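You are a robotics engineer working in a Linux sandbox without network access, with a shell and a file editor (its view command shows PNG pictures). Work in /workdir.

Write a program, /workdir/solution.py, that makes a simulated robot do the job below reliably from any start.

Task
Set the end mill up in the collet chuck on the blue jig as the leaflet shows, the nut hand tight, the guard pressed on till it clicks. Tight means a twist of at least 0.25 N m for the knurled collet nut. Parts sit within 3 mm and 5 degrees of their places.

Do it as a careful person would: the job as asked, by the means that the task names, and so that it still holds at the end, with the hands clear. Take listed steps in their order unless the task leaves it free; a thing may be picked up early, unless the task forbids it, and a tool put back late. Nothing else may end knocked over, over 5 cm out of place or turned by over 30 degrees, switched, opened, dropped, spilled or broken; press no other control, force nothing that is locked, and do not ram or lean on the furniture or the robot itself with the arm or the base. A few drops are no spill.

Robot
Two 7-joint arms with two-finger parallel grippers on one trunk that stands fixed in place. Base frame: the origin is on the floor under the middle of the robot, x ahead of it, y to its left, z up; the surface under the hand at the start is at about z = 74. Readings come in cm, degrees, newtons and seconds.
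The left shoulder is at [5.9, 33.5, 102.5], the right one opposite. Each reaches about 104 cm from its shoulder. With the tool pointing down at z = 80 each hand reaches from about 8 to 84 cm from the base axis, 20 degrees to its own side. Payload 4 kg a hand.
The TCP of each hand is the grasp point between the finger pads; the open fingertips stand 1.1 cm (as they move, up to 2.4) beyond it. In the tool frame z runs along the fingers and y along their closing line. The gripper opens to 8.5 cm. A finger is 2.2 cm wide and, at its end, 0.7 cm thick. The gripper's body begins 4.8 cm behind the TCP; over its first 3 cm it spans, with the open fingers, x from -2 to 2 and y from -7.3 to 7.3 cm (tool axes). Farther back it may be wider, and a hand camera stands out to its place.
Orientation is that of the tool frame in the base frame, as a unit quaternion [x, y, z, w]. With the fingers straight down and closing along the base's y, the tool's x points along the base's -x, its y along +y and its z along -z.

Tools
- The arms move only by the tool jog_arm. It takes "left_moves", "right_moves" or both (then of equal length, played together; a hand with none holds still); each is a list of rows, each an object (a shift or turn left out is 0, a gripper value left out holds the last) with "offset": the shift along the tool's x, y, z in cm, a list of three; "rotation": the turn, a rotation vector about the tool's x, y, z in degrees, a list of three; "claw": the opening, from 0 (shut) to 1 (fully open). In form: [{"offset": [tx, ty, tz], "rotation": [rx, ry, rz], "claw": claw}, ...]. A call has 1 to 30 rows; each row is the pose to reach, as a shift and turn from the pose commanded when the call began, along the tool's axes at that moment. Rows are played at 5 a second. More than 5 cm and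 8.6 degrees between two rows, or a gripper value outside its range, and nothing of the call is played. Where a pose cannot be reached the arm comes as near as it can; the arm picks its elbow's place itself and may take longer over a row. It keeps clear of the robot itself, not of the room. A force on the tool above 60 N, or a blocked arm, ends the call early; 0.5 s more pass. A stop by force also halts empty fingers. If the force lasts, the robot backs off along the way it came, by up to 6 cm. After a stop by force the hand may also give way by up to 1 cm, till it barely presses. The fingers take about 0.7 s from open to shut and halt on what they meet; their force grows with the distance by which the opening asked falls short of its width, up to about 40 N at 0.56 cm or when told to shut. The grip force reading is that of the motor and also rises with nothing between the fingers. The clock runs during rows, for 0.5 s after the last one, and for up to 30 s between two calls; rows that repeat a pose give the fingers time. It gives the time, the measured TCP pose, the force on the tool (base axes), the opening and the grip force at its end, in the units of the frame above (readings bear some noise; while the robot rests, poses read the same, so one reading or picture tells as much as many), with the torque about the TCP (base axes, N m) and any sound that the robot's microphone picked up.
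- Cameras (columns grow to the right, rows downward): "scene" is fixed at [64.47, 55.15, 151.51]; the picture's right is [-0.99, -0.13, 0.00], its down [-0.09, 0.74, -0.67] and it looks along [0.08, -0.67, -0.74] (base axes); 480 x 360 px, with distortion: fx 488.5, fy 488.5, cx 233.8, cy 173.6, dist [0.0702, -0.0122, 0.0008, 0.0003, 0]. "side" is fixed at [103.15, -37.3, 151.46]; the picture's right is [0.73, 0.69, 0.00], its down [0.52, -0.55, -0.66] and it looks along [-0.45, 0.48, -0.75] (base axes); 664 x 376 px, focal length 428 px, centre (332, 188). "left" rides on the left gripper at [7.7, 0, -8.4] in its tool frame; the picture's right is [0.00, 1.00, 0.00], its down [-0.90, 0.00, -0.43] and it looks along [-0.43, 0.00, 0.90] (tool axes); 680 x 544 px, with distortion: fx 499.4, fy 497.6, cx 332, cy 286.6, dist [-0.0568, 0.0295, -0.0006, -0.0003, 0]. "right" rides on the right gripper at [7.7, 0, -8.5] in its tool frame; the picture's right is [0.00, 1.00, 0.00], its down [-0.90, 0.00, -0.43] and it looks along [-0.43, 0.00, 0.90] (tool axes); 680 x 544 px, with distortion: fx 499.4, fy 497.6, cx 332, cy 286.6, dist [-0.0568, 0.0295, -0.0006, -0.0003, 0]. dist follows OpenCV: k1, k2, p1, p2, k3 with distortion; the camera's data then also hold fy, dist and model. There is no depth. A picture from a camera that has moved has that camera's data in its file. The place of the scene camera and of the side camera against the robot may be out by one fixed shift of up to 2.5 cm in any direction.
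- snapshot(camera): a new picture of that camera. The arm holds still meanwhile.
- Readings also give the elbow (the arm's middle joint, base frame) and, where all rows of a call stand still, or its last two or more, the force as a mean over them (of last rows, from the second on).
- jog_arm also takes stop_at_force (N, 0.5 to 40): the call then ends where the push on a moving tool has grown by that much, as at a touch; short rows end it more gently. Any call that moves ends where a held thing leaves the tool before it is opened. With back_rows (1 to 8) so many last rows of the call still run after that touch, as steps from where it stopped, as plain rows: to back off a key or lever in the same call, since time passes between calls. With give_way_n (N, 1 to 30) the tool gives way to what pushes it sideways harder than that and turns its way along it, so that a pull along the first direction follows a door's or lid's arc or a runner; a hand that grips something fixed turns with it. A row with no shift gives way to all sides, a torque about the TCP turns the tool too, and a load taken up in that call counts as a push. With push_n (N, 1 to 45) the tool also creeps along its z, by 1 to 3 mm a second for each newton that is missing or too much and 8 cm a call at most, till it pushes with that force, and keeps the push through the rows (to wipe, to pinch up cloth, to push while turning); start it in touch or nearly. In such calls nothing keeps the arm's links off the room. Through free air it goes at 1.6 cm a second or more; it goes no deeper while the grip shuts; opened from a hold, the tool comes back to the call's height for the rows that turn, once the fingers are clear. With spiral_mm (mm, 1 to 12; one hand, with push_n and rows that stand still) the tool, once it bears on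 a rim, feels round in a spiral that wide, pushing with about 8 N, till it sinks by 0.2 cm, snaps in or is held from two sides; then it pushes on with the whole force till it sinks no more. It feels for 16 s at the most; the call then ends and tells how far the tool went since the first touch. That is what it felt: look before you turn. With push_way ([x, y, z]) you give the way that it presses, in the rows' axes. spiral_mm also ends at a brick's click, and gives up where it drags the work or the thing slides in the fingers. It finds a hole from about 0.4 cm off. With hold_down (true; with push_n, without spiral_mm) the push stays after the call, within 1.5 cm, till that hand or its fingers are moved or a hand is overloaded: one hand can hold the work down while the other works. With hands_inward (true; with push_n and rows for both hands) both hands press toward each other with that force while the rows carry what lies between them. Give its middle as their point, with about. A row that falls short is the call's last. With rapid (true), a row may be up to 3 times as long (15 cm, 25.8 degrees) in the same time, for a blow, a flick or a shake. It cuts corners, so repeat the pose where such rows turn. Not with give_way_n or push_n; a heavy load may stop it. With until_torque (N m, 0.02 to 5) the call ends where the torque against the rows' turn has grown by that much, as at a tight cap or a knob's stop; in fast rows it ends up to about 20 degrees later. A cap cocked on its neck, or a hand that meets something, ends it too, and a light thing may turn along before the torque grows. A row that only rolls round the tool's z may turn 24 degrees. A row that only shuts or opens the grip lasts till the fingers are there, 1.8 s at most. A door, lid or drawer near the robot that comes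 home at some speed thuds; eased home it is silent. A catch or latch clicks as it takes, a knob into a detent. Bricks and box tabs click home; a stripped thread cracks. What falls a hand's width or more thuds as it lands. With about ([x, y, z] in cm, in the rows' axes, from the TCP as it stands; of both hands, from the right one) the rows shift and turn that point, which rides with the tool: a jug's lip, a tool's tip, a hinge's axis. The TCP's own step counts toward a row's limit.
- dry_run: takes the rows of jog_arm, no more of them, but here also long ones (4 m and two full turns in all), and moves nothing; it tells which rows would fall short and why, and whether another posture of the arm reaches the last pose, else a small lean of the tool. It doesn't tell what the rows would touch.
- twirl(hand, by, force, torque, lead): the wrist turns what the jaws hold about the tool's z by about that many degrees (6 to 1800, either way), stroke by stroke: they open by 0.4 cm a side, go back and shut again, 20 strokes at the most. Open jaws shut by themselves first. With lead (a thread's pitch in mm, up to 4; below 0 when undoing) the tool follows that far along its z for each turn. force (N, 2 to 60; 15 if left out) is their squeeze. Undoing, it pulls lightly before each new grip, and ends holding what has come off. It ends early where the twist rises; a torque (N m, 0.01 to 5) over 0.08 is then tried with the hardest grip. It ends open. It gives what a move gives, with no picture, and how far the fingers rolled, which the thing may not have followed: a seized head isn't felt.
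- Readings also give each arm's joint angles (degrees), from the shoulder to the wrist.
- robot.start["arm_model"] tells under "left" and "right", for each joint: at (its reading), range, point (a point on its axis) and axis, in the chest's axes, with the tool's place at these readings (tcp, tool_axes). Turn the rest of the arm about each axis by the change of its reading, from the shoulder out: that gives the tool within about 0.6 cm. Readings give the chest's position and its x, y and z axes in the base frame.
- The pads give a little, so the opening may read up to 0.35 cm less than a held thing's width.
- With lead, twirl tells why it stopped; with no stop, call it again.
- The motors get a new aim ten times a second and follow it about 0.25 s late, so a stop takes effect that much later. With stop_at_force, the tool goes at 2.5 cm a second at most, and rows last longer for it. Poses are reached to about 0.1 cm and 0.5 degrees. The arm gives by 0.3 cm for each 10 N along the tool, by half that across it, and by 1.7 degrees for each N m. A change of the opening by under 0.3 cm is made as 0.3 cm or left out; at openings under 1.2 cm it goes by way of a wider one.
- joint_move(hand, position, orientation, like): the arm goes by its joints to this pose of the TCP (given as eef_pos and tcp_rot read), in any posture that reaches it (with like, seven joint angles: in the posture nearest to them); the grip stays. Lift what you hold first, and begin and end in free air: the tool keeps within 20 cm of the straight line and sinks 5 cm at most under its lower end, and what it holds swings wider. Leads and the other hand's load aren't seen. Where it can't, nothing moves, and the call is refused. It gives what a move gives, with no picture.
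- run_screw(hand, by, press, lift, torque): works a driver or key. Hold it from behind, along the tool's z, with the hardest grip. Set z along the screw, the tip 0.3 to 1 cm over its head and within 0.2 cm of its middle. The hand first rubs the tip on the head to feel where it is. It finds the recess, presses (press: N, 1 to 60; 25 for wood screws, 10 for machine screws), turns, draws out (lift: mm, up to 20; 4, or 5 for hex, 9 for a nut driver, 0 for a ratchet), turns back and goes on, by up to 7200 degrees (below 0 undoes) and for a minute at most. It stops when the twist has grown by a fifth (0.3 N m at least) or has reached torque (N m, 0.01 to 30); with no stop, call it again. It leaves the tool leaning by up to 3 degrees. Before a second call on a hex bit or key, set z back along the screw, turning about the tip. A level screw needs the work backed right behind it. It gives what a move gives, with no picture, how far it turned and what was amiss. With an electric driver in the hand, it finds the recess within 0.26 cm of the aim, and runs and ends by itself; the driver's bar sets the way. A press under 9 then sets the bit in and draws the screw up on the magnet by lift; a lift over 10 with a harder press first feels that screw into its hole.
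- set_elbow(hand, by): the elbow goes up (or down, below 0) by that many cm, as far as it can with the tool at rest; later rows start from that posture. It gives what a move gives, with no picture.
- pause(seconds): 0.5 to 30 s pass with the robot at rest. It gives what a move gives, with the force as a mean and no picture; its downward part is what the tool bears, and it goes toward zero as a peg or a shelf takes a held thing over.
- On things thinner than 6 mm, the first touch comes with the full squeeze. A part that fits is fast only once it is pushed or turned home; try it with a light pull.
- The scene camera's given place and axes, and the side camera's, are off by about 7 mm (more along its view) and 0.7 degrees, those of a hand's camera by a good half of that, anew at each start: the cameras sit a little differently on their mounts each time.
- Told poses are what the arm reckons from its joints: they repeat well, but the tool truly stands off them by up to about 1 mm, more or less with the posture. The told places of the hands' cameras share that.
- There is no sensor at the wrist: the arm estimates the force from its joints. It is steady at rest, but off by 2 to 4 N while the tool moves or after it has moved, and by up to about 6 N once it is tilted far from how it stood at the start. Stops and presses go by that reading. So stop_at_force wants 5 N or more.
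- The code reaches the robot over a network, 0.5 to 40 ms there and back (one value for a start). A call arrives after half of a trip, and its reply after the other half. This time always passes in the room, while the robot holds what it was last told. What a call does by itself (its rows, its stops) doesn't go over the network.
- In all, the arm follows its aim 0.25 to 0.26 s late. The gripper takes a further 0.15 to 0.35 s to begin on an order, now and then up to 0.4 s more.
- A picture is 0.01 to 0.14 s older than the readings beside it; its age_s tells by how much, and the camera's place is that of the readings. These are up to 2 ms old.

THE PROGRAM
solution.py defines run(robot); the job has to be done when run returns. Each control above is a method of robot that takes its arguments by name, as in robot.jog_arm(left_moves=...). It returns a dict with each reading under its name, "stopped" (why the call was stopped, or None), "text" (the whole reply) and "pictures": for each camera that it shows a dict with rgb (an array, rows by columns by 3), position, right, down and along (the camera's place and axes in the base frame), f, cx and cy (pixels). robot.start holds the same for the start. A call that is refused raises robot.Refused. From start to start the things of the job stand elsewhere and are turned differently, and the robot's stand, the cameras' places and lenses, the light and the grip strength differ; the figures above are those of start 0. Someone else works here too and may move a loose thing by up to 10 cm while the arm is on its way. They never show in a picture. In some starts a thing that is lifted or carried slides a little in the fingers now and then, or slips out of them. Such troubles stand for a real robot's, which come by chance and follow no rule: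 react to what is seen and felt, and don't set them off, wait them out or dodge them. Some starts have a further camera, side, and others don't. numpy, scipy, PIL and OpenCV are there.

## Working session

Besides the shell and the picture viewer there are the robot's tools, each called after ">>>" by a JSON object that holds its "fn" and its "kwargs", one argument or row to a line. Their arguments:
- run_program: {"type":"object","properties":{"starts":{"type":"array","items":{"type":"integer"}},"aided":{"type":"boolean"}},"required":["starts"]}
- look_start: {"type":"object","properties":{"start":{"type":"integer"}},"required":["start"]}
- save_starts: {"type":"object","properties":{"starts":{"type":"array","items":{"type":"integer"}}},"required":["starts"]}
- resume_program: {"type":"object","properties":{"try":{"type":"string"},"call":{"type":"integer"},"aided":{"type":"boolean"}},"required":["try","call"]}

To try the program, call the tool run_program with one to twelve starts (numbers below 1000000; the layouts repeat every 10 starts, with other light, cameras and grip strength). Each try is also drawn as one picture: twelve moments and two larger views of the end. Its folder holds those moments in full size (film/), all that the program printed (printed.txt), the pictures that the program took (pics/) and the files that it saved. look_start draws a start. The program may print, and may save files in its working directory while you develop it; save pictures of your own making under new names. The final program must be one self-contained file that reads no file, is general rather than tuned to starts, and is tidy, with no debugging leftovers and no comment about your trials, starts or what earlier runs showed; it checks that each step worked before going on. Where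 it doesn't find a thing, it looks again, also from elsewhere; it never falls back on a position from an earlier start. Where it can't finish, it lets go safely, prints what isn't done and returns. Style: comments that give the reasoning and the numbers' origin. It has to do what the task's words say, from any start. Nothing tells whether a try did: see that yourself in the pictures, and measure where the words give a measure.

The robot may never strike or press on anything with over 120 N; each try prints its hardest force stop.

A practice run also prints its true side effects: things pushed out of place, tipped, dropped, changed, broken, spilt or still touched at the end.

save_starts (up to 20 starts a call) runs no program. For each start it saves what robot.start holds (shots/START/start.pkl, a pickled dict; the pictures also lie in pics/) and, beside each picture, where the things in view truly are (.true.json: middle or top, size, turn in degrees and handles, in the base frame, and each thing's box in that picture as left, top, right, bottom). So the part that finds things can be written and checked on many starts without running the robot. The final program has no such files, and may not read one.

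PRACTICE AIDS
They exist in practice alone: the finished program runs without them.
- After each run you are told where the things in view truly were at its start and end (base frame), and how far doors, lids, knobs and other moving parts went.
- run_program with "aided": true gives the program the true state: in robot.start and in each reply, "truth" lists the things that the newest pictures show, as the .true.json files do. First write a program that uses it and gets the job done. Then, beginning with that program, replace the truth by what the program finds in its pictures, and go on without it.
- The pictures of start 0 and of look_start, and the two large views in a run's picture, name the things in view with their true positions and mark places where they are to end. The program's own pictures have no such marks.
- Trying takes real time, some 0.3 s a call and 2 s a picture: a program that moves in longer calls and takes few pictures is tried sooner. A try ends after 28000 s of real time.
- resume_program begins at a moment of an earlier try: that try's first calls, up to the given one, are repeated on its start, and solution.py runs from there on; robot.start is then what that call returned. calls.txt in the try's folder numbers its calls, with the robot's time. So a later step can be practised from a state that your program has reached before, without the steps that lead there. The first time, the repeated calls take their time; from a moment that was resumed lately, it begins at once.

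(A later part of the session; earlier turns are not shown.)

```bash
cd /workdir; sed -n 320,600p src/60_job.py; cat dev/hook.py; cat build.sh; cat dev/dv.py dev/pp.sh dev/rl.py
```

```text
    def plans_to_lay(self, part, pose):
        """For a part on its head, or one that lies badly: it is laid down in the open, to be taken afresh."""
        depths = [1.5] if part.name == "holder" else {1.0, part.length / 2, part.length - 1.0}
        styles = itertools.product((45, 65, 90, 115, 135), (False, True), [0], depths)
        for cost, arm, grip, heading, _, _ in sorted(self.grips(part, pose, styles), key=lambda way: way[0])[:8]:
            near = np.array([57, 16 * arm.outward, TABLE + 1])
            spots = near + grid((level(0), 2, 2), (level(90), 16, 2))
            merit = np.minimum(distances(spots, self.others(part.name)), 10) - 0.1 * np.linalg.norm(spots - near, axis=1)
            for bearing in range(0, 360, 30):
                goal = (frame(spots[merit.argmax()] * (1, 1, 0), rotation(bearing * UP)) @ resting(part.shape, part.lying)
                        @ frame(axes=rotation(-heading * UP)))
                # With its top toward the robot it is easiest to take.
                yield Plan(cost + self.awkwardness(arm, part, goal @ inverse(pose) @ grip) + (wrap(bearing - 180) / 90) ** 2,
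                           arm, grip, goal)

    def plan(self, part):
        """The easiest way to take the part and set it in or, failing that, to lay it down better."""
        pose = self.things[part.name].pose
        ways = [pose]
        if part.name == "collet" and abs(pose[2, 2]) < 0.9:     # either end may go on top
            ways.append(flipped(part.shape, pose))
        for plans in (self.plans_to_seat, self.plans_to_lay):
            best, way = min(((plan, way) for way in ways for plan in plans(part, way)),
                            key=lambda pair: pair[0].cost, default=(None, None))
            if best and np.isfinite(best.cost):
                self.things[part.name] = Body(part.shape, way)
                note("plan", best.cost, best.arm.side, heading_of(best.grip[:3, 2]), best.grip, "then", best.goal @ inverse(way) @ best.grip)
                return best
        self.forget(part.name)
        raise Trouble(f"there is no room to take the {part.name}")

    # ----------------------------------------------------------------------- picking

    def pick(self, part):
        """Takes the part; gives the arm, the part's pose in its tool frame and the pose that it is bound for."""
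        _, arm, grip, _ = self.plan(part)
        self.go(arm.other, self.post(arm.other))
        view = self.look_from(arm, shifted(grip, max(12, TABLE + 17 - grip[2, 3]) * UP))
        self.take_stock(view)
        self.measure(view, part, 1.5 if part.name in self.racked else 0.5)
        _, arm, grip, goal = self.plan(part)
        before = self.things[part.name].pose
        held = inverse(grip) @ before
        # The fingers stop a little over its highest point for a last look: someone may have moved it.
        over = max(apply(before, part.shape.skin)[:, 2].max() + 2 - apply(grip, hand_shape(part.width).skin)[:, 2].min(), 3)
        arm.open(part.width + PLAY)
        self.go(arm, shifted(grip, over * UP))
        self.measure(arm.look(), part, 0.4)
        grip = shifted(grip, (self.things[part.name].pose - before)[:3, 3] * (1, 1, 0))
        arm.move(shifted(grip, (over - 1) * UP))
        arm.move(grip, step=0.4, stop_at_force=TOUCH)
        self.forget(part.name)
        self.racked.discard(part.name)
        if apart(arm.pose, grip)[0] > 0.5:
            self.shunned.append(grip)
            raise Trouble(f"the hand touched something on its way to the {part.name}")
        arm.open(0)
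        note(part.name, "gap", arm.gap)
        if abs(arm.gap - part.width) > 0.35:
            arm.open(part.width + PLAY)
            raise Trouble(f"the jaws missed the {part.name}")
        self.load = Load(arm, part, arm.pose)
        if before[2, 2] < 0.9:      # held off its middle it may swing down, so it is turned only where there is room for that
            arm.move(shifted(arm.pose, (TABLE + 14 + part.length - arm.pose[2, 3]) * UP), 2)
            self.check_hold()
        return arm, held, goal

    def check_hold(self):
        if self.load and self.load.arm.gap < self.load.part.width - 0.45:
            (arm, part, _), self.load = self.load, None
            self.last_seen[part.name] = arm.pose
            note(part.name, "slipped", arm.pose)
            raise Trouble(f"the {part.name} slipped out of the fingers")

    def let_go(self):
        (arm, part, _), self.load = self.load, None
        arm.open(part.width + PLAY)
        self.last_seen[part.name] = arm.pose

    def set_down(self, tool, load):
        """Lowers what is held to a tool pose, or till it touches, and lets go of it."""
        arm = self.load.arm
        self.go(arm, shifted(tool, (self.load.part.length + 1) * UP), load)
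        arm.move(tool, 0.4, stop_at_force=TOUCH)
        self.let_go()

    def lay_down(self, part, held, goal):
        tool = goal @ inverse(held)
        lowest = min(apply(goal, part.shape.skin)[:, 2].min(), apply(tool, hand_shape(part.width).skin)[:, 2].min())
        self.set_down(shifted(tool, (TABLE + 0.15 - lowest) * UP), Body(part.shape, held))

    def put_back(self):
        """Takes a part that is still in the fingers back to where it came from."""
        if self.load:
            self.rig.call("pause", seconds=0.5)
            self.check_hold()
            _, part, origin = self.load
            self.set_down(origin, Body(part.shape, inverse(origin) @ self.last_seen[part.name]))

    # ----------------------------------------------------------------------- placing

    def chuck_views(self, arm, hiding):
        """Both hands' views of the chuck, each set right by the jig in it."""
        return [register(each.look(), self.things["jig"], self.others("jig") + hiding) for each in (arm, arm.other)]

    def sight(self, arm, part, held):
        """Measures how the part lies in the fingers, where it may have slid or swung."""
        views = self.chuck_views(arm, [Body(part.shape, arm.pose @ held)])
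        tool, others = views[0].hands[0].pose, self.others()
        # The flat jaws keep its axis in the plane between them.
        held = turned(held, swing_to(held[:3, 2], held[:3, 2] * (1, 0, 1)), pads(part))
        pose = tool @ shifted(held, (0, -held[1, 3], 0))
        across, axis = np.cross(tool[:3, 1], pose[:3, 2]), pose[:3, 2]
        about = frame(apply(tool, pads(part)), np.column_stack([across, tool[:3, 1], axis]))
        for swing, slide in ((12, 1.2), (60, 2.4)):
            poses = [turned(pose, turn * tool[:3, 1], about[:3, 3]) for turn in steps(swing, 1.5)]
            found, _ = search(views, part.shape, poses, grid((axis, slide, 0.1), (across, slide / 2, 0.1)), others)
            found, score = refine(views, Body(part.shape, respin(views, part.shape, found, others, 12)), others,
                                  [0.3, 0.04, 0.3, 0.3, 3, 3], about)
            note(part.name, "held", score, found, apply(found, -part.length * UP), "expected", apply(pose, -part.length * UP))
            if score > max(part.least, 0.35):
                return inverse(arm.pose) @ found
        raise Trouble(f"the {part.name} is not to be made out in the fingers")

    def insert(self, arm, part, held, seat):
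        """Carries the part over the chuck, lines it up by sight and lowers it in."""
        mouth = self.things[part.into].pose[:3, 3] + 9.8 * UP * (part.into == "jig")     # the jig's keys are its top
        hover = frame(mouth + (part.length + 2) * UP, seat[:3, :3])
        # The collet goes in deeper than the fingers can follow; it drops the rest.
        end = shifted(seat, (0.7 if part.name == "collet" else -0.1) * UP)
        way = [frame(np.r_[mouth[:2], height], seat[:3, :3]) for height in (hover[2, 3] - 1, max(mouth[2] - 0.5, end[2, 3]))]
        self.go(arm, hover @ inverse(held), Body(part.shape, held))
        self.go(arm.other, self.post(arm.other))
        misses = 0
        for _ in range(9):
            self.check_hold()
            held = self.sight(arm, part, held)
            if not np.isfinite(self.awkwardness(arm, part, shifted(seat, 0.7 * UP) @ inverse(held))):
                raise Trouble(f"the {part.name} hangs askew in the fingers")
            distance, angle = apart(arm.pose @ held, hover)
            if distance < 0.4 and angle < 2:
                # The narrowest mouth, the collet's, catches the mill from 0.13 cm off. If the part
                # lands on the rim twice, the next tries go round the aim by about that much.
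                aside = 0.15 * level(137 * misses) * (misses > 1)
                for pose in way + [end]:
                    if (arm.pose @ held - pose)[2, 3] > 0.2 and arm.move(
                            shifted(pose, aside) @ inverse(held), 0.25, stop_at_force=TOUCH)["stopped"]:
                        break
                self.check_hold()
                note(part.name, "lowered", arm.pose @ held, "to go", (arm.pose @ held - end)[:3, 3], arm.read("ft_force"))
                if (arm.pose @ held)[2, 3] < end[2, 3] + (1.1 if part.name == "holder" else 0.45):
                    return self.let_go()
                misses += 1
            arm.move(hover @ inverse(held), 1.5)
        self.shunned.append(arm.pose)
        raise Trouble(f"the {part.name} does not go in")

    def inspect(self, arm, part, sunk=0.0):
        """Looks for the part in the chuck from two sides, notes it if it is there, and tells whether it sits right."""
        seat = shifted(self.seat(part), -sunk * UP)
        self.go(arm, viewpoint(seat[:3, 3] - UP, 21, tool_axes(-15 * arm.outward, 55)))
        self.go(arm.other, self.post(arm.other))
        arm.open(OPEN)
        pose, score = self.fit(self.chuck_views(arm, [Body(part.shape, seat)]), part, seat, 0.4, (-0.6, 4))
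        off = pose[:3, 3] - seat[:3, 3]
        note(part.name, "inspected", score, pose, off)
        if score < part.least:
            return False
        self.things[part.name] = Body(part.shape, pose)
        # The task allows 0.3 cm and 5 degrees.
        right = abs(off).max() < 0.28 and pose[2, 2] > np.cos(np.radians(4))
        if right and part.name not in self.placed:
            self.placed.append(part.name)
        return right

    def install(self, part):
        if part.name not in self.things:
            return self.locate(part)
        arm, held, goal = self.pick(part)
        if goal[2, 2] < 0.9:
            return self.lay_down(part, held, goal)
        self.insert(arm, part, held, goal)
        if not self.inspect(arm, part):
            raise Trouble(f"the {part.name} does not sit right")

    def tighten(self, nut):
        """Screws the nut down in quarter turns about its own axis, till it resists."""
        arm, seat = self.rig.right, shifted(self.seat(nut), -0.3 * UP)
        first, wide, firm = 75, nut.width + 1.4, 0

        def grip(heading, sink=0.0):
            return shifted(frame(seat[:3, 3]) @ grip_on(nut, heading, 28), -sink * UP)

        self.go(arm.other, self.post(arm.other))
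        self.go(arm, shifted(grip(first - 45), 9 * UP))
        arm.open(wide)
        if arm.move(grip(first - 45), 0.5, stop_at_force=TOUCH)["stopped"]:
            raise Trouble("the hand touched something on its way to the nut")
        for stroke in range(28):        # it takes about 13
            now = heading_of(arm.pose[:3, 2])
            back = [grip(heading) for heading in np.linspace(now, first, int(abs(first - now) / 8) + 2)]
            arm.play(back[1:] + [back[-1]] * 4, [wide] * (len(back) - 1) + [0] * 4)
            # The estimate of the torque is off by up to 0.25 N m, so twice the twist needed is asked
            # for, and less only of a grip too weak for that. The pads slip before the thread suffers.
            reply = arm.play([grip(first - 6 * row, 0.002 * row) for row in range(1, 16)],
                             until_torque=0.5 if stroke < 20 else 0.38)
            note("stroke", stroke, bool(reply["stopped"]), heading_of(arm.pose[:3, 2]), arm.read("moment")[2], arm.gap, arm.read("ft_force"))
            firm = firm + 1 if "torque" in (reply["stopped"] or "") else 0
            arm.open(wide)
            if firm == 3:
                break
        # Its thread has drawn it down by 0.45 cm, or it has only jammed on top.
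        self.tight = self.inspect(arm, nut, 0.45) and firm == 3
        if not self.tight:
            raise Trouble("the nut has not come tight")
        self.rig.clicks = 0             # the next one is the guard's

    def press(self, guard):
        """Presses on the guard with the shut fingertips till it clicks."""
        arm, top, axes = self.rig.right, self.things["guard"].pose[:3, 3], tool_axes(25, 25)
        touch = frame(top - axes @ (-0.8, 0, finger_reach(0)), axes)        # the tips' lower edge on its middle
        self.go(arm, shifted(touch, 3 * UP))
        arm.open(0)
        arm.move(shifted(touch, 0.6 * UP))
        for force in (18, 28, 38):
            arm.move(shifted(touch, -1.8 * UP), 0.15, stop_at_force=force)
            note("guard", "pressed", arm.pose[:3, 3] - touch[:3, 3], arm.read("ft_force"))
            arm.move(shifted(touch, 0.6 * UP))
            if self.rig.clicks:
                break
        self.clicked = self.inspect(arm, guard) and self.rig.clicks > 0
        if not self.clicked:
            raise Trouble("the guard has not clicked home")

    def steps_left(self):
        """What is still to do, in the leaflet's order: each step in words, and the means to get on with it."""
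        if not self.calibrated:
            yield "find the jig", self.get_bearings
        for part in PARTS:
            if part.name not in self.placed:
                yield f"put the {part.name} in place", functools.partial(self.install, part)
            if part.name == "nut" and not self.tight:
                yield "tighten the nut", functools.partial(self.tighten, part)
            if part.name == "guard" and not self.clicked:
                yield "press the guard on", functools.partial(self.press, part)


def run(robot):
    job, setbacks = Job(robot), Counter()
    while step := next(job.steps_left(), None):
        words, act = step
        setbacks[words] += 1
        if setbacks[words] > (16 if words.startswith("put") else 3):
            break
        try:
            job.put_back()
            act()
        except (Trouble, robot.Refused) as trouble:
            print(f"To {words}: {trouble}.")
    for act in (job.put_back, *(functools.partial(job.park, arm) for arm in job.rig.arms)):
        try:
            act()
        except (Trouble, robot.Refused) as trouble:
            print(f"To clear the hands: {trouble}.")
    left = [words for words, _ in job.steps_left()]
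    print("Not done: " + ", ".join(left) + "." if left else "Done.")

# ---- development hook (not part of the final program)
import pickle, traceback
np.set_printoptions(suppress=True, precision=2, linewidth=200)
import builtins
_NOTES = open('notes.txt', 'w')
def jot(*a, **k): builtins.print(*a, file=_NOTES, flush=True)
def print(*a, **k): jot('**', *a); builtins.print(f'[{len(TAP.log)-1}]', *a)
class Tap:
    def __init__(s, robot):
        s._r = robot; s.Refused = robot.Refused; s.start = robot.start; s.log = [('start', {}, robot.start)]; s.truth = {}; s.states = {}
        s._t(robot.start)
    def _t(s, rep):
        T = rep.get('truth')
        if T:
            for t in (T['things'] if isinstance(T, dict) else T): s.truth[t['name'].split()[-1]] = t
    def __getattr__(s, name):
        def f(**kw):
            try: rep = getattr(s._r, name)(**kw)
            except s.Refused as e:
                s.log.append((name, kw, {'refused': str(e)})); jot('   >> REFUSED', name, e); raise
            s.log.append((name, kw, rep)); s._t(rep); s.states[len(s.log)-1] = state()
            extra = [l.split('; the commanded')[0] for l in rep['text'].split('\n') if l and not l.startswith(('left_', 'right_', 'time_s', 'chest', 'left joints', 'right joints', 'stops so far'))]
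            if extra and name != 'snapshot': jot('   >>', len(s.log) - 1, extra)
            return rep
        return f
    def save(s):
        out = []
        for n, kw, rep in s.log:
            rep = dict(rep)
            if n == 'snapshot' or n == 'start':
                rep['pictures'] = {k: dict(v, rgb=cv2.imencode('.png', np.asarray(v['rgb']))[1]) for k, v in rep['pictures'].items()}
            out.append((n, kw, rep))
        pickle.dump(out, open('log.pkl', 'wb')); pickle.dump(s.states, open('states.pkl', 'wb'))
import time as _time
_t0 = _time.time()
def note(*w):
    def f(x):
        if isinstance(x, np.ndarray) and x.shape == (4, 4):
            return f"@{x[:3,3]} yaw {heading_of(x[:3,0]):.1f} axis {np.degrees(x[:2,2]).round(1) if x[2,2] > .9 else x[:3,2]}"
        return f"{x:.2f}" if isinstance(x, (float, np.floating)) else str(x)
    T = [TAP.truth[k] for k in w[:2] if isinstance(k, str) and k in TAP.truth]
    jot(f"[{len(TAP.log)-1} {_time.time()-_t0:.0f}s]", *map(f, w), *[f"  T {t['centre']} {t['yaw']} {t['tilt']} {t['foot_top_z']}" for t in T], flush=True)
JOB = None
_init = Job.__init__
def _new(self, robot):
    global JOB
    _init(self, robot); JOB = self
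    if globals().get('RESUME'): restore(self, *RESUME)
Job.__init__ = _new
def state():
    if JOB is None: return None
    d = {k: (v.copy() if hasattr(v, 'copy') else v) for k, v in JOB.__dict__.items() if k not in ('rig', 'things', 'load') and not callable(v)}
    return d, {k: b.pose for k, b in JOB.things.items()}, [a.mount for a in JOB.rig.arms]
def restore(job, n, call):
    import glob
    d, things, mounts = pickle.load(open(glob.glob(f'/workdir/runs/{n:03d}_*')[0] + '/states.pkl', 'rb'))[call]
    job.__dict__.update(d); job.things = {k: Body(globals()[k.upper()], p) for k, p in things.items()}
    for a, m in zip(job.rig.arms, mounts): a.mount = m
_run = run
def run(robot):
    global TAP
    if 'arm_model' not in robot.start: robot.start['arm_model'] = pickle.load(open('/workdir/shots/0/start.pkl', 'rb'))['arm_model']
    TAP = Tap(robot)
    if 'left_eef_pos' not in robot.start: TAP.start = dict(robot.pause(seconds=0.5), arm_model=robot.start['arm_model'])
    try: _run(TAP)
    finally: TAP.save()
#!/bin/bash
# ./build.sh            final program;  ./build.sh dev [experiment.py]   with logging hook
cd /workdir
cat src/*.py > lib.py
if [ "$1" = dev ]; then cat lib.py $2 dev/hook.py > solution.py; else cp lib.py solution.py; fi
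python3 -m py_compile solution.py && wc -l solution.py
"""offline views + overlays"""
from rl import *
from lib import *
import lib,time
class FA:
    def __init__(s,side): s.side=side; s.mount=np.eye(4)
ARMS={'left':FA('left'),'right':FA('right')}
def hands(r): return [Body(hand_shape(round(r[s+'_finger_gap'],2)),frame(r[s+'_eef_pos'],Rotation.from_quat(r[s+'_tcp_rot']).as_matrix())) for s in('left','right')]
def mk(L,i):
    side=L[i][1]['camera']; v=View(pic(L,i),side,hands(reading(L,i))[::1 if side=='left' else -1]); v.pose=v.told@ARMS[v.side].mount; v.i=i; return v
def overlay(v,bodies,others=(),size=None,sc=3,mid=None,text=''):
    P=[v.outline(b,[o for o in list(others)+list(bodies) if o is not b]) for b in bodies]
    px=np.concatenate([v.project(p[0]) for p in P]); nm=np.concatenate([p[1] for p in P]); ag=v.agreement(px,nm)
    if mid is None: mid=(px.real.min()+px.real.max())/2+1j*(px.imag.min()+px.imag.max())/2 if len(px) else 340+270j
    if size is None: size=max(np.ptp(px.real),np.ptp(px.imag))+30 if len(px) else 400; sc=480/size
    W=int(size*sc); M=np.array([[sc,0,W/2-sc*mid.real],[0,sc,W/2-sc*mid.imag]])
    im=cv2.warpAffine(v.rgb,M,(W,W),flags=cv2.INTER_CUBIC); im=np.clip(255*(np.maximum(im,0)/255)**.75,0,255).astype(np.uint8)
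    for p,a in zip(px,ag):
        q=M@[p.real,p.imag,1]; cv2.circle(im,(int(q[0]*16),int(q[1]*16)),16,(0,255,0) if a>.4 else (255,0,0),-1,cv2.LINE_AA,4)
    if getattr(v,'pose')[2,1]>0.3: im=im[::-1,::-1].copy()
    cv2.putText(im,f"{getattr(v,'i','')} {text}",(3,14),0,0.5,(255,255,0),1); return im
def showmount():
    for a in ARMS.values(): print(a.side,a.mount[:3,3],turn_of(a.mount[:3,:3]))

def cal(L,idx):
    for a in ARMS.values(): a.mount=np.eye(4)
    V=[mk(L,i) for i in idx]; jig,m=calibrate(V,frame((73.3,2.2,74)))
    for k in m: ARMS[k].mount=m[k]
    print('jig',jig[:3,3],heading_of(jig[:3,0]),np.array([scores([v],Body(JIG,jig),[])[0] for v in V]),np.array([scores([v],Body(v.hands[0].shape,shifted(v.hands[0].pose,v.pose[:3,3]-(v.told@m[v.side])[:3,3])),[])[0] for v in V])); showmount(); return jig
def calc(n,idx=None):
    import os
    L=loadlog(n); f=f'/tmp/cal{n}.pkl'
    if idx is not None or not os.path.exists(f):
        jig=cal(L,idx); pickle.dump((jig,{k:a.mount for k,a in ARMS.items()}),open(f,'wb'))
    jig,m=pickle.load(open(f,'rb'))
    for k in m: ARMS[k].mount=m[k]
    return L,jig
class FakeRobot:
    class Refused(Exception): pass
    def __init__(s,start): s.start=start
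def jobat(n,i,L=None):
    """the Job as it stood at call i of a logged run"""
    L=L or loadlog(n); job=Job(FakeRobot(L[0][2])); job.rig.reading=reading(L,i)
    d,things,mounts=pickle.load(open(path(n)+'/states.pkl','rb'))[i]
    job.__dict__.update(d); job.things={k:Body(getattr(lib,k.upper()),p) for k,p in things.items()}
    for a,m in zip(job.rig.arms,mounts): a.mount=m; ARMS[a.side].mount=m
    return L,job
#!/bin/bash
# compact view of a run's printout
grep -v -E "surveyed|stopped in row . \(right hand\): the torque|stopped in row .. \(right hand\): the torque" runs/$1*/notes.txt | cut -c1-${2:-200}
"""replay-log helpers"""
import sys,pickle,glob; sys.path[:0]=['/workdir','/workdir/dev']
import numpy as np, cv2
from lm import tile
np.set_printoptions(suppress=True,precision=2,linewidth=200)
def path(n): return glob.glob(f'/workdir/runs/{int(n):03d}_*')[0] if str(n).isdigit() else n
def loadlog(n):
    L=pickle.load(open(path(n)+'/log.pkl','rb'))
    for name,kw,rep in L:
        for v in rep.get('pictures',{}).values():
            if v['rgb'].ndim<3: v['rgb']=cv2.imdecode(v['rgb'],1)
    return L
def pic(L,i): return next(iter(L[i][2]['pictures'].values()))
def reading(L,i):
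    while 'left_eef_pos' not in L[i][2]: i-=1
    return L[i][2]
def truth(L,i): return {t['name'].split()[-1]:t for t in L[i][2].get('truth',[])}
if __name__=='__main__':
    L=loadlog(sys.argv[1]); idx=eval(sys.argv[4]) if len(sys.argv)>4 else range(len(L)); sc=float(sys.argv[3]); ims=[]
    for i in idx:
        if i>=len(L) or L[i][0]!='snapshot': continue
        im=cv2.resize(pic(L,i)['rgb'],None,fx=sc,fy=sc,interpolation=cv2.INTER_CUBIC if sc>1 else cv2.INTER_AREA)
        cv2.putText(im,f"{i} {L[i][1]['camera']}",(3,14),0,0.5,(255,0,0),1); ims.append(im)
    tile(ims,int(sys.argv[2]),'/tmp/a.png')
```

```bash
cd /workdir; dev/pp.sh 023_start2 220 | head -90; echo; dev/pp.sh 023_start6 220 | head -90
```

```text
[35 95s] calibrated [0.87 0.85 0.87 0.86 0.85 0.83 0.88 0.84] @[73.03  1.95 73.95] yaw -0.1 axis [ 0. -0.] [-0.25 -0.25  0.32  0.22  0.49 -0.54] [-0.07 -0.15 -0.02 -0.02  0.06  0.19]
[35 105s] plan 4.87 left 30.00 @[61.06 11.49 88.16] yaw 30.0 axis [ 0.37  0.21 -0.91] then @[72.75  2.45 87.96] yaw -60.1 axis [ 0.21 -0.37 -0.91]
[38 126s] stand measured 0.88 @[61.93 11.64 73.99] yaw 66.9 axis [-0. -0.]   T [61.9, 11.6, 78.4] -113.0 0 [74.0, 82.8]
[38 128s] holder measured 0.85 @[61.88 11.58 87.95] yaw -78.2 axis [-0.1 -0.1]   T [61.9, 11.6, 81.8] -78.0 0 [75.7, 88.0]
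[38 144s] plan 4.04 left -47.87 @[61.5  12.01 87.96] yaw -48.3 axis [ 0.28 -0.31 -0.91] then @[72.75  2.45 87.96] yaw -60.1 axis [ 0.21 -0.37 -0.91]
[42 156s] stand measured 0.88 @[61.96 11.56 73.97] yaw 67.0 axis [0. 0.]   T [61.9, 11.6, 78.4] -113.0 0 [74.0, 82.8]
[42 157s] holder measured 0.89 @[61.87 11.58 87.95] yaw -78.0 axis [-0.1 -0.1]   T [61.9, 11.6, 81.8] -78.0 0 [75.7, 88.0]
[45 161s] holder gap 3.00   T [61.9, 11.6, 81.8] -78.0 0 [75.7, 88.0]
[50 175s] holder held 0.68 @[72.9   2.03 98.16] yaw -86.6 axis [-0.4 -0.1] [72.99  2.05 85.86] expected [72.95  2.05 85.73]   T [73.0, 2.0, 92.0] -90.0 0 [85.8, 98.1]
[53 181s] holder held 0.69 @[73.06  1.96 98.09] yaw -93.0 axis [0.1 0.5] [73.05  1.86 85.79] expected [73.    1.86 85.81]   T [73.1, 1.9, 91.9] -93.0 1 [85.7, 98.1]
[56 187s] holder held 0.68 @[72.94  1.85 97.98] yaw -87.3 axis [-0.2 -0.2] [72.98  1.89 85.69] expected [72.92  1.93 85.67]   T [73.0, 1.9, 91.8] -90.0 1 [85.6, 98.0]
[59 192s] holder held 0.72 @[73.06  1.93 98.09] yaw -92.5 axis [0.3 0.2] [73.    1.9  85.83] expected [72.97  1.94 85.82]   T [73.0, 1.9, 91.9] -93.0 1 [85.7, 98.1]
[62 197s] holder held 0.66 @[73.    2.02 98.14] yaw -87.7 axis [-0.1 -0.3] [73.03  2.08 85.96] expected [72.97  2.13 85.86]   T [73.0, 2.1, 91.9] -91.0 1 [85.7, 98.1]
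[65 203s] holder held 0.41 @[73.09  1.98 97.81] yaw -90.7 axis [-0.7  2.2] [73.24  1.51 85.86] expected [73.    2.02 85.8 ]   T [73.1, 2.0, 91.8] -93.0 1 [85.6, 98.0]
[68 208s] holder held 0.16 @[73.16  1.76 98.07] yaw -88.7 axis [-2.   3.3] [73.59  1.05 86.81] expected [73.09  2.01 86.15]   T [73.0, 2.2, 92.1] -94.0 3 [85.8, 98.4]
[68 214s] holder held 0.16 @[73.16  1.76 98.07] yaw -88.7 axis [-2.   3.3] [73.59  1.05 86.81] expected [73.09  2.01 86.15]   T [73.0, 2.2, 92.1] -94.0 3 [85.8, 98.4]
** To put the holder in place: the holder is not to be made out in the fingers.
[82 263s] holder candidate 0.79 [61.92 11.59 81.9 ] [ 0.   -0.01  1.  ]   T [61.9, 11.6, 81.8] -78.0 0 [75.7, 88.0]
[82 263s] holder candidate 0.50 [61.98 11.55 81.  ] [-0. -0.  1.]   T [61.9, 11.6, 81.8] -78.0 0 [75.7, 88.0]
[82 263s] holder candidate 0.09 [62.31 16.27 80.94] [ 0.  0. -1.]   T [61.9, 11.6, 81.8] -78.0 0 [75.7, 88.0]
[93 300s] holder candidate 0.77 [61.89 11.53 81.89] [0. 0. 1.]   T [61.9, 11.6, 81.8] -78.0 0 [75.7, 88.0]
[93 300s] holder found 0.77 @[61.9  11.54 88.04] yaw -77.6 axis [0.1 0.1] [61.89 11.53 81.89] True   T [61.9, 11.6, 81.8] -78.0 0 [75.7, 88.0]
[93 305s] plan 4.02 left -47.85 @[61.51 11.96 88.05] yaw -47.6 axis [ 0.28 -0.31 -0.91] then @[72.75  2.45 87.96] yaw -60.1 axis [ 0.21 -0.37 -0.91]
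[96 317s] stand measured 0.89 @[61.97 11.52 73.98] yaw 66.9 axis [-0.  0.]   T [61.8, 11.6, 78.4] -113.0 0 [74.0, 82.8]
[96 318s] holder measured 0.90 @[61.91 11.52 87.95] yaw -78.0 axis [-0.2  0.1]   T [61.9, 11.6, 81.8] -78.0 0 [75.7, 88.0]
[96 325s] plan 4.04 left -47.84 @[61.52 11.94 87.96] yaw -48.0 axis [ 0.29 -0.32 -0.9 ] then @[72.75  2.45 87.96] yaw -60.1 axis [ 0.21 -0.37 -0.91]
[99 332s] stand measured 0.89 @[61.94 11.56 73.99] yaw 66.9 axis [-0.  0.]   T [61.8, 11.6, 78.4] -113.0 0 [74.0, 82.8]
[99 333s] holder measured 0.88 @[61.88 11.55 87.98] yaw -78.2 axis [-0.2 -0. ]   T [61.9, 11.6, 81.8] -78.0 0 [75.7, 88.0]
[102 338s] holder gap 3.00   T [61.9, 11.6, 81.8] -78.0 0 [75.7, 88.0]
   >> 103 ['stopped in row 4 (left hand): the held thing left the tool']
[103 340s] holder slipped @[61.55 12.01 97.89] yaw -48.1 axis [ 0.28 -0.32 -0.9 ]   T [61.8, 11.6, 81.8] -78.0 0 [75.7, 88.0]
** To put the holder in place: the holder slipped out of the fingers.
[109 380s] holder candidate 0.81 [61.88 11.62 81.87] [-0.   -0.01  1.  ]   T [61.8, 11.6, 81.8] -78.0 0 [75.7, 88.0]
[109 380s] holder candidate 0.10 [62.36 16.25 80.92] [ 0.  0. -1.]   T [61.8, 11.6, 81.8] -78.0 0 [75.7, 88.0]
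[120 411s] holder candidate 0.78 [61.86 11.59 81.87] [ 0. -0.  1.]   T [61.8, 11.6, 81.8] -78.0 0 [75.7, 88.0]
[120 411s] holder found 0.78 @[61.86 11.58 88.02] yaw -77.0 axis [ 0.  -0.1] [61.86 11.59 81.87] True   T [61.8, 11.6, 81.8] -78.0 0 [75.7, 88.0]
[120 416s] plan 4.02 left -46.94 @[61.47 12.   88.04] yaw -47.1 axis [ 0.29 -0.31 -0.91] then @[72.75  2.45 87.96] yaw -60.1 axis [ 0.21 -0.37 -0.91]
[123 426s] stand measured 0.89 @[62.02 11.54 73.97] yaw 67.0 axis [-0.  0.]   T [61.9, 11.6, 78.4] -113.0 0 [74.0, 82.8]
[123 426s] holder measured 0.88 @[61.91 11.59 87.93] yaw -77.3 axis [-0.2  0. ]   T [61.8, 11.6, 81.8] -78.0 0 [75.7, 88.0]
[123 431s] plan 4.04 left -47.07 @[61.52 12.01 87.94] yaw -47.3 axis [ 0.29 -0.31 -0.91] then @[72.75  2.45 87.96] yaw -60.1 axis [ 0.21 -0.37 -0.91]
[126 436s] stand measured 0.89 @[61.94 11.54 73.97] yaw 67.0 axis [-0.  0.]   T [61.9, 11.6, 78.4] -113.0 0 [74.0, 82.8]
[126 437s] holder measured 0.88 @[61.83 11.59 87.95] yaw -77.5 axis [-0.2 -0. ]   T [61.8, 11.6, 81.8] -78.0 0 [75.7, 88.0]
[129 441s] holder gap 3.00   T [61.8, 11.6, 81.8] -78.0 0 [75.7, 88.0]
[134 449s] holder held 0.72 @[72.92  2.05 98.23] yaw -89.7 axis [-0.7  0.6] [73.07  1.93 85.93] expected [73.01  2.01 85.83]   T [73.0, 2.0, 92.0] -90.0 0 [85.9, 98.2]
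   >> 137 ['stopped in row 7 (left hand): the force on the tool changed by as much as was asked']
[137 458s] holder lowered @[73.    1.8  88.72] yaw -89.4 axis [-0.3  0.4] to go [-0.03 -0.15  0.87] [ 0.2 -0.8 -3.2]   T [73.0, 1.9, 82.3] -92.0 2 [76.0, 88.6]
[144 469s] holder inspected 0.70 @[73.17  1.57 88.44] yaw 89.1 axis [ 0.8 -2.6] [ 0.14 -0.38  0.49]   T [73.0, 1.9, 82.3] -91.0 3 [76.0, 88.6]
** To put the holder in place: the holder does not sit right.
[144 472s] plan 4.47 left -48.45 @[72.81  2.01 88.48] yaw -51.4 axis [ 0.25 -0.29 -0.92] then @[72.66  2.39 87.96] yaw -50.1 axis [ 0.27 -0.32 -0.91]
[147 481s] holder measured 0.80 @[73.21  1.61 88.4 ] yaw 89.3 axis [ 0.8 -2.6]   T [73.0, 1.9, 82.3] -91.0 3 [76.0, 88.6]
[147 484s] plan 4.48 left -48.24 @[72.85  2.05 88.44] yaw -51.2 axis [ 0.26 -0.29 -0.92] then @[72.66  2.39 87.96] yaw -50.1 axis [ 0.27 -0.32 -0.91]
[150 488s] holder measured 0.83 @[73.12  1.6  88.37] yaw 89.1 axis [ 0.8 -2.6]   T [73.0, 1.9, 82.3] -91.0 3 [76.0, 88.6]
[153 491s] holder gap 2.95   T [73.0, 1.9, 82.3] -91.0 3 [76.0, 88.6]
   >> 154 ['stopped in row 4 (left hand): the held thing left the tool']
[154 493s] holder slipped @[72.78  2.   97.54] yaw -51.2 axis [ 0.25 -0.28 -0.93]   T [73.0, 2.0, 81.8] -90.0 0 [75.7, 88.0]
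** To put the holder in place: the holder slipped out of the fingers.
[161 506s] holder inspected 0.76 @[72.98  1.92 88.02] yaw 90.0 axis [-0.4 -0.1] [-0.05 -0.03  0.07]   T [73.0, 2.0, 81.8] -90.0 0 [75.7, 88.0]
[161 509s] plan 10.36 right 80.00 @[ 73.55 -11.56  80.31] yaw 80.0 axis [ 0.07  0.42 -0.91] then @[72.68  1.4  90.12] yaw 59.9 axis [ 0.21  0.37 -0.91]
** To put the collet in place: the right arm does not get to [ 74. -12.  92.].
[162 518s] plan 11.31 right -40.00 @[ 73.19 -10.58  80.31] yaw -40.0 axis [ 0.32 -0.27 -0.91] then @[72.68  1.4  90.12] yaw 59.9 axis [ 0.21  0.37 -0.91]
[167 528s] block measured 0.95 @[ 72.99 -16.97  73.93] yaw -95.6 axis [0. 0.]   T [72.9, -16.9, 75.3] -96.0 0 [74.0, 76.6]
[167 528s] collet measured 0.70 @[ 73.53 -10.96  79.13] yaw 0.0 axis [-0.  0.]   T [73.5, -10.9, 77.3] -96.0 0 [75.4, 79.2]
[167 531s] plan 11.33 right -40.06 @[ 73.07 -10.58  80.3 ] yaw -40.0 axis [ 0.32 -0.27 -0.91] then @[72.68  1.4  90.12] yaw 59.9 axis [ 0.21  0.37 -0.91]
[171 537s] block measured 0.94 @[ 72.92 -16.95  73.93] yaw -95.6 axis [-0.  0.]   T [72.9, -16.9, 75.3] -96.0 0 [74.0, 76.6]
[171 537s] collet measured 0.69 @[ 73.47 -10.93  79.11] yaw 0.0 axis [-0.1  0.1]   T [73.5, -10.9, 77.3] -96.0 0 [75.4, 79.2]
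[174 540s] collet gap 1.99   T [73.5, -11.0, 77.3] -95.0 1 [75.4, 79.2]
** To put the collet in place: the right arm does not get to [73.  1. 95.].
[187 576s] collet candidate 0.80 [ 73.46 -10.92  77.19] [ 0.02 -0.01  1.  ]   T [73.4, -10.9, 77.3] -95.0 0 [75.4, 79.2]
[187 576s] collet candidate 0.40 [86.28  1.12 75.05] [-0.35  0.94  0.  ]   T [73.4, -10.9, 77.3] -95.0 0 [75.4, 79.2]
[187 576s] collet candidate 0.28 [91.42 -0.35 75.02] [-0.36  0.93  0.  ]   T [73.4, -10.9, 77.3] -95.0 0 [75.4, 79.2]

[36 89s] calibrated [0.84 0.83 0.86 0.86 0.85 0.84 0.89 0.85] @[73.02  2.01 74.02] yaw -180.0 axis [ 0. -0.] [ 0.12 -0.24  0.2  -0.04  0.08  0.15] [-0.11  0.04  0.01  0.18  0.17 -0.01]
[36 99s] plan 4.60 left 30.00 @[59.28  9.87 88.15] yaw 30.0 axis [ 0.37  0.21 -0.91] then @[72.74  2.5  88.03] yaw -60.0 axis [ 0.21 -0.37 -0.91]
[38 118s] stand measured 0.88 @[59.88 10.01 74.03] yaw 83.9 axis [-0. -0.]   T [59.8, 10.0, 78.4] -96.0 0 [74.0, 82.8]
[38 119s] holder measured 0.87 @[59.84  9.99 88.  ] yaw -60.8 axis [-0.1  0. ]   T [59.8, 10.0, 81.8] -61.0 0 [75.7, 88.0]
[38 139s] plan 3.83 left -30.74 @[59.34 10.29 88.02] yaw -30.8 axis [ 0.36 -0.22 -0.91] then @[72.74  2.5  88.03] yaw -60.0 axis [ 0.21 -0.37 -0.91]
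[42 151s] stand measured 0.89 @[59.91 10.   74.08] yaw 84.0 axis [-0.  0.]   T [59.8, 10.0, 78.4] -96.0 0 [74.0, 82.8]
[42 151s] holder measured 0.89 @[59.82 10.03 88.09] yaw -61.1 axis [-0.2 -0. ]   T [59.8, 10.0, 81.8] -61.0 0 [75.7, 88.0]
[45 157s] holder gap 3.01   T [59.8, 10.0, 81.8] -61.0 0 [75.7, 88.0]
[50 169s] holder held 0.74 @[73.04  1.99 97.94] yaw -93.0 axis [-0.5  0.4] [73.14  1.9  85.65] expected [73.1   1.91 85.73]   T [73.0, 1.8, 91.7] -93.0 1 [85.5, 97.9]
[53 175s] holder held 0.72 @[73.04  2.06 98.15] yaw -90.1 axis [-0.   0.1] [73.05  2.04 85.85] expected [72.95  2.09 85.82]   T [73.0, 1.9, 91.9] -90.0 0 [85.7, 98.1]
[57 189s] holder lowered @[73.05  2.03 88.16] yaw -89.9 axis [0.  0.1] to go [0.03 0.02 0.24] [-0.2  2.9  4.5]   T [73.0, 1.9, 81.9] -90.0 0 [75.7, 88.0]
[64 206s] holder inspected 0.68 @[73.03  1.98 88.06] yaw -89.5 axis [-0.3 -0. ] [ 0.01 -0.02  0.04]   T [73.0, 1.9, 81.8] -90.0 0 [75.7, 88.0]
[64 208s] plan 9.47 right -30.00 @[ 71.32 -19.73  80.24] yaw -30.0 axis [ 0.37 -0.21 -0.91] then @[72.73  1.46 90.19] yaw 60.0 axis [ 0.21  0.37 -0.91]
[71 232s] block measured 0.95 @[ 72.17 -26.02  73.87] yaw -87.3 axis [0. 0.]   T [72.2, -26.1, 75.3] -87.0 0 [74.0, 76.6]
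[71 232s] collet measured 0.77 @[ 71.86 -20.02  79.07] yaw -0.0 axis [-0.  0.]   T [71.9, -20.1, 77.3] -87.0 0 [75.4, 79.2]
[71 236s] plan 9.46 right -30.03 @[ 71.34 -19.72  80.25] yaw -30.0 axis [ 0.37 -0.21 -0.91] then @[72.73  1.46 90.19] yaw 60.0 axis [ 0.21  0.37 -0.91]
[75 243s] block measured 0.95 @[ 72.15 -26.    73.89] yaw -87.4 axis [-0.  0.]   T [72.2, -26.1, 75.3] -87.0 0 [74.0, 76.6]
[75 243s] collet measured 0.79 @[ 71.83 -19.98  79.07] yaw 0.0 axis [-0.1  0. ]   T [71.9, -20.1, 77.3] -87.0 0 [75.4, 79.2]
[78 247s] collet gap 1.98   T [71.9, -20.0, 77.3] -87.0 0 [75.4, 79.2]
   >> 79 ['stopped in row 4 (right hand): the held thing left the tool']
[79 251s] collet slipped @[ 71.28 -19.66  91.02] yaw -30.4 axis [ 0.37 -0.21 -0.91]   T [71.7, -20.9, 77.5] -28.0 73 [75.6, 79.4]
** To put the collet in place: the collet slipped out of the fingers.
[86 269s] collet candidate 0.17 [ 71.96 -19.78  77.25] [ 0.01 -0.    1.  ]   T [71.7, -20.9, 77.5] -28.0 73 [75.6, 79.4]
[86 269s] collet candidate 0.14 [71.4  -3.29 77.2 ] [0.11 0.96 0.26]   T [71.7, -20.9, 77.5] -28.0 73 [75.6, 79.4]
[86 269s] collet candidate 0.13 [68.94 -9.4  75.9 ] [ 0. -0. -1.]   T [71.7, -20.9, 77.5] -28.0 73 [75.6, 79.4]
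[92 291s] collet candidate 0.22 [69.37 -3.91 76.96] [-0. -0. -1.]   T [71.7, -20.9, 77.5] -28.0 73 [75.6, 79.4]
[92 291s] collet candidate 0.22 [69.37 -3.91 76.96] [0. 0. 1.]   T [71.7, -20.9, 77.5] -28.0 73 [75.6, 79.4]
[92 291s] collet candidate 0.14 [ 72.   -20.13  76.93] [0. 0. 1.]   T [71.7, -20.9, 77.5] -28.0 73 [75.6, 79.4]
[98 316s] collet candidate 0.13 [ 68.32 -25.93  75.9 ] [-0. -0. -1.]   T [71.7, -20.9, 77.5] -28.0 73 [75.6, 79.4]
[98 316s] collet candidate 0.12 [ 68.32 -25.95  75.9 ] [0. 0. 1.]   T [71.7, -20.9, 77.5] -28.0 73 [75.6, 79.4]
[98 316s] collet candidate 0.12 [ 72.12 -20.12  77.04] [0.02 0.   1.  ]   T [71.7, -20.9, 77.5] -28.0 73 [75.6, 79.4]
[104 338s] collet candidate 0.14 [ 70.12 -23.23  78.54] [-0.  0. -1.]   T [71.7, -20.9, 77.5] -28.0 73 [75.6, 79.4]
[104 338s] collet candidate 0.11 [ 48.74 -20.88  75.92] [-0.  0.  1.]   T [71.7, -20.9, 77.5] -28.0 73 [75.6, 79.4]
[104 338s] collet candidate 0.05 [ 71.83 -19.8   77.3 ] [-0.01 -0.02  1.  ]   T [71.7, -20.9, 77.5] -28.0 73 [75.6, 79.4]
[110 367s] collet candidate 0.32 [87.23 -5.75 75.87] [ 0. -0.  1.]   T [71.7, -20.9, 77.5] -28.0 73 [75.6, 79.4]
[110 367s] collet candidate 0.32 [87.23 -5.75 75.87] [-0.  0. -1.]   T [71.7, -20.9, 77.5] -28.0 73 [75.6, 79.4]
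[110 367s] collet candidate 0.28 [84.91  8.68 74.99] [-0.31  0.95  0.  ]   T [71.7, -20.9, 77.5] -28.0 73 [75.6, 79.4]
[116 384s] collet candidate 0.27 [87.27 -5.7  75.84] [0. 0. 1.]   T [71.7, -20.9, 77.5] -28.0 73 [75.6, 79.4]
[116 384s] collet candidate 0.27 [87.26 -5.71 75.84] [-0. -0. -1.]   T [71.7, -20.9, 77.5] -28.0 73 [75.6, 79.4]
[116 384s] collet candidate 0.16 [89.11 -5.24 74.99] [0.98 0.22 0.  ]   T [71.7, -20.9, 77.5] -28.0 73 [75.6, 79.4]
[122 404s] collet candidate 0.28 [87.15 -5.73 75.87] [ 0.  0. -1.]   T [71.7, -20.9, 77.5] -28.0 73 [75.6, 79.4]
[122 404s] collet candidate 0.28 [87.19 -5.72 75.87] [-0. -0.  1.]   T [71.7, -20.9, 77.5] -28.0 73 [75.6, 79.4]
[122 404s] collet candidate 0.16 [89.1  -5.26 74.99] [0.98 0.21 0.  ]   T [71.7, -20.9, 77.5] -28.0 73 [75.6, 79.4]
[129 425s] collet candidate 0.25 [58.79  5.38 76.69] [ 0. -0. -1.]   T [71.7, -20.9, 77.5] -28.0 73 [75.6, 79.4]
[129 425s] collet candidate 0.25 [58.79  5.38 76.69] [-0.  0.  1.]   T [71.7, -20.9, 77.5] -28.0 73 [75.6, 79.4]
[135 443s] collet candidate 0.49 [80.89 29.09 74.99] [-0.49  0.87  0.  ]   T [71.7, -20.9, 77.5] -28.0 73 [75.6, 79.4]
[135 443s] collet candidate 0.33 [83.26 26.06 74.98] [-0.43  0.9   0.  ]   T [71.7, -20.9, 77.5] -28.0 73 [75.6, 79.4]
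[135 443s] collet candidate 0.28 [80.95 13.59 75.01] [-0.27  0.96 -0.  ]   T [71.7, -20.9, 77.5] -28.0 73 [75.6, 79.4]
[145 464s] collet candidate 0.14 [81.85 31.26 75.87] [ 0. -0.  1.]   T [71.7, -20.9, 77.5] -28.0 73 [75.6, 79.4]
[145 464s] collet candidate 0.14 [82.06 26.96 74.97] [0.99 0.13 0.  ]   T [71.7, -20.9, 77.5] -28.0 73 [75.6, 79.4]
[145 464s] collet candidate 0.14 [81.85 31.25 75.87] [-0.  0. -1.]   T [71.7, -20.9, 77.5] -28.0 73 [75.6, 79.4]
[156 487s] collet candidate 0.20 [83.32 23.74 74.97] [-0.2   0.98 -0.  ]   T [71.7, -20.9, 77.5] -28.0 73 [75.6, 79.4]
[156 487s] collet candidate 0.16 [81.57 26.51 74.95] [0.99 0.12 0.  ]   T [71.7, -20.9, 77.5] -28.0 73 [75.6, 79.4]
[156 487s] collet candidate 0.11 [84.39 26.33 75.91] [-0.  0.  1.]   T [71.7, -20.9, 77.5] -28.0 73 [75.6, 79.4]
[162 504s] collet candidate 0.36 [93.36 29.99 74.98] [-0.12  0.99 -0.  ]   T [71.7, -20.9, 77.5] -28.0 73 [75.6, 79.4]
[162 504s] collet candidate 0.32 [85.38 22.05 75.  ] [-0.2   0.98 -0.  ]   T [71.7, -20.9, 77.5] -28.0 73 [75.6, 79.4]
[162 504s] collet candidate 0.21 [86.49 29.73 75.  ] [0.95 0.31 0.  ]   T [71.7, -20.9, 77.5] -28.0 73 [75.6, 79.4]
** To put the collet in place: the left arm does not get to [ 89.  31. 100.].
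[168 520s] collet candidate 0.41 [86.39 -5.02 75.04] [-0.31  0.95  0.  ]   T [71.7, -20.9, 77.5] -28.0 73 [75.6, 79.4]
[168 520s] collet candidate 0.15 [ 72.01 -19.8   77.24] [-0.  0.  1.]   T [71.7, -20.9, 77.5] -28.0 73 [75.6, 79.4]
[168 520s] collet candidate 0.12 [68.94 -9.38 75.91] [ 0. -0. -1.]   T [71.7, -20.9, 77.5] -28.0 73 [75.6, 79.4]
[176 542s] collet candidate 0.28 [87.   -5.8  75.89] [-0. -0. -1.]   T [71.7, -20.9, 77.5] -28.0 73 [75.6, 79.4]
[176 542s] collet candidate 0.27 [87.   -5.8  75.89] [0. 0. 1.]   T [71.7, -20.9, 77.5] -28.0 73 [75.6, 79.4]
[182 558s] collet candidate 0.21 [ 71.49 -21.6   78.49] [-0. -0.  1.]   T [71.7, -20.9, 77.5] -28.0 73 [75.6, 79.4]
[182 558s] collet candidate 0.21 [ 71.49 -21.6   78.49] [ 0.  0. -1.]   T [71.7, -20.9, 77.5] -28.0 73 [75.6, 79.4]
[182 558s] collet candidate 0.16 [75.67 -2.9  77.16] [-0.3   0.94  0.17]   T [71.7, -20.9, 77.5] -28.0 73 [75.6, 79.4]
[188 576s] collet candidate 0.31 [87.06 -7.75 75.02] [0.98 0.21 0.  ]   T [71.7, -20.9, 77.5] -28.0 73 [75.6, 79.4]
[188 576s] collet candidate 0.12 [ 72.13 -20.17  77.18] [ 0.03 -0.    1.  ]   T [71.7, -20.9, 77.5] -28.0 73 [75.6, 79.4]
[188 576s] collet candidate 0.11 [ 68.35 -25.98  75.89] [-0.  0.  1.]   T [71.7, -20.9, 77.5] -28.0 73 [75.6, 79.4]
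[194 592s] collet candidate 0.20 [ 70.32 -19.93  77.44] [-0.84  0.1  -0.54]   T [71.7, -20.9, 77.5] -28.0 73 [75.6, 79.4]
[194 592s] collet candidate 0.14 [ 49.47 -20.93  75.92] [ 0. -0.  1.]   T [71.7, -20.9, 77.5] -28.0 73 [75.6, 79.4]
[194 592s] collet candidate 0.12 [ 49.46 -20.94  75.92] [-0.  0. -1.]   T [71.7, -20.9, 77.5] -28.0 73 [75.6, 79.4]
[200 607s] collet candidate 0.32 [87.2  -5.77 75.86] [-0.  0. -1.]   T [71.7, -20.9, 77.5] -28.0 73 [75.6, 79.4]
[200 607s] collet candidate 0.32 [87.2  -5.76 75.87] [ 0. -0.  1.]   T [71.7, -20.9, 77.5] -28.0 73 [75.6, 79.4]
[200 607s] collet candidate 0.31 [92.97 18.59 75.  ] [-0.41  0.91  0.  ]   T [71.7, -20.9, 77.5] -28.0 73 [75.6, 79.4]
[206 621s] collet candidate 0.27 [87.31 -5.72 75.86] [-0. -0.  1.]   T [71.7, -20.9, 77.5] -28.0 73 [75.6, 79.4]
[206 621s] collet candidate 0.27 [87.31 -5.72 75.86] [ 0.  0. -1.]   T [71.7, -20.9, 77.5] -28.0 73 [75.6, 79.4]
[206 621s] collet candidate 0.16 [89.13 -5.29 74.99] [0.97 0.22 0.  ]   T [71.7, -20.9, 77.5] -28.0 73 [75.6, 79.4]
[212 636s] collet candidate 0.26 [87.28 -5.7  75.87] [-0. -0.  1.]   T [71.7, -20.9, 77.5] -28.0 73 [75.6, 79.4]
[212 636s] collet candidate 0.26 [87.28 -5.7  75.87] [ 0.  0. -1.]   T [71.7, -20.9, 77.5] -28.0 73 [75.6, 79.4]
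[212 636s] collet candidate 0.15 [89.09 -5.26 74.99] [0.98 0.21 0.  ]   T [71.7, -20.9, 77.5] -28.0 73 [75.6, 79.4]
[219 655s] collet candidate 0.25 [58.8   5.42 76.69] [-0.  0.  1.]   T [71.7, -20.9, 77.5] -28.0 73 [75.6, 79.4]
[219 655s] collet candidate 0.25 [58.8   5.42 76.69] [ 0. -0. -1.]   T [71.7, -20.9, 77.5] -28.0 73 [75.6, 79.4]
[219 655s] collet candidate 0.17 [65.96  5.36 75.  ] [ 0.99 -0.17  0.  ]   T [71.7, -20.9, 77.5] -28.0 73 [75.6, 79.4]
[225 667s] collet candidate 0.50 [80.92 29.1  74.99] [-0.44  0.9   0.  ]   T [71.7, -20.9, 77.5] -28.0 73 [75.6, 79.4]
[225 667s] collet candidate 0.37 [83.02 25.95 74.98] [-0.45  0.89  0.  ]   T [71.7, -20.9, 77.5] -28.0 73 [75.6, 79.4]
[225 667s] collet candidate 0.27 [78.97 20.2  75.02] [-0.28  0.96  0.  ]   T [71.7, -20.9, 77.5] -28.0 73 [75.6, 79.4]
[235 683s] collet candidate 0.20 [77.91 27.22 75.07] [ 0.81  0.59 -0.  ]   T [71.7, -20.9, 77.5] -28.0 73 [75.6, 79.4]
[235 683s] collet candidate 0.14 [81.9  31.36 75.86] [-0. -0. -1.]   T [71.7, -20.9, 77.5] -28.0 73 [75.6, 79.4]
[235 683s] collet candidate 0.14 [82.08 27.   75.  ] [0.99 0.14 0.  ]   T [71.7, -20.9, 77.5] -28.0 73 [75.6, 79.4]
```

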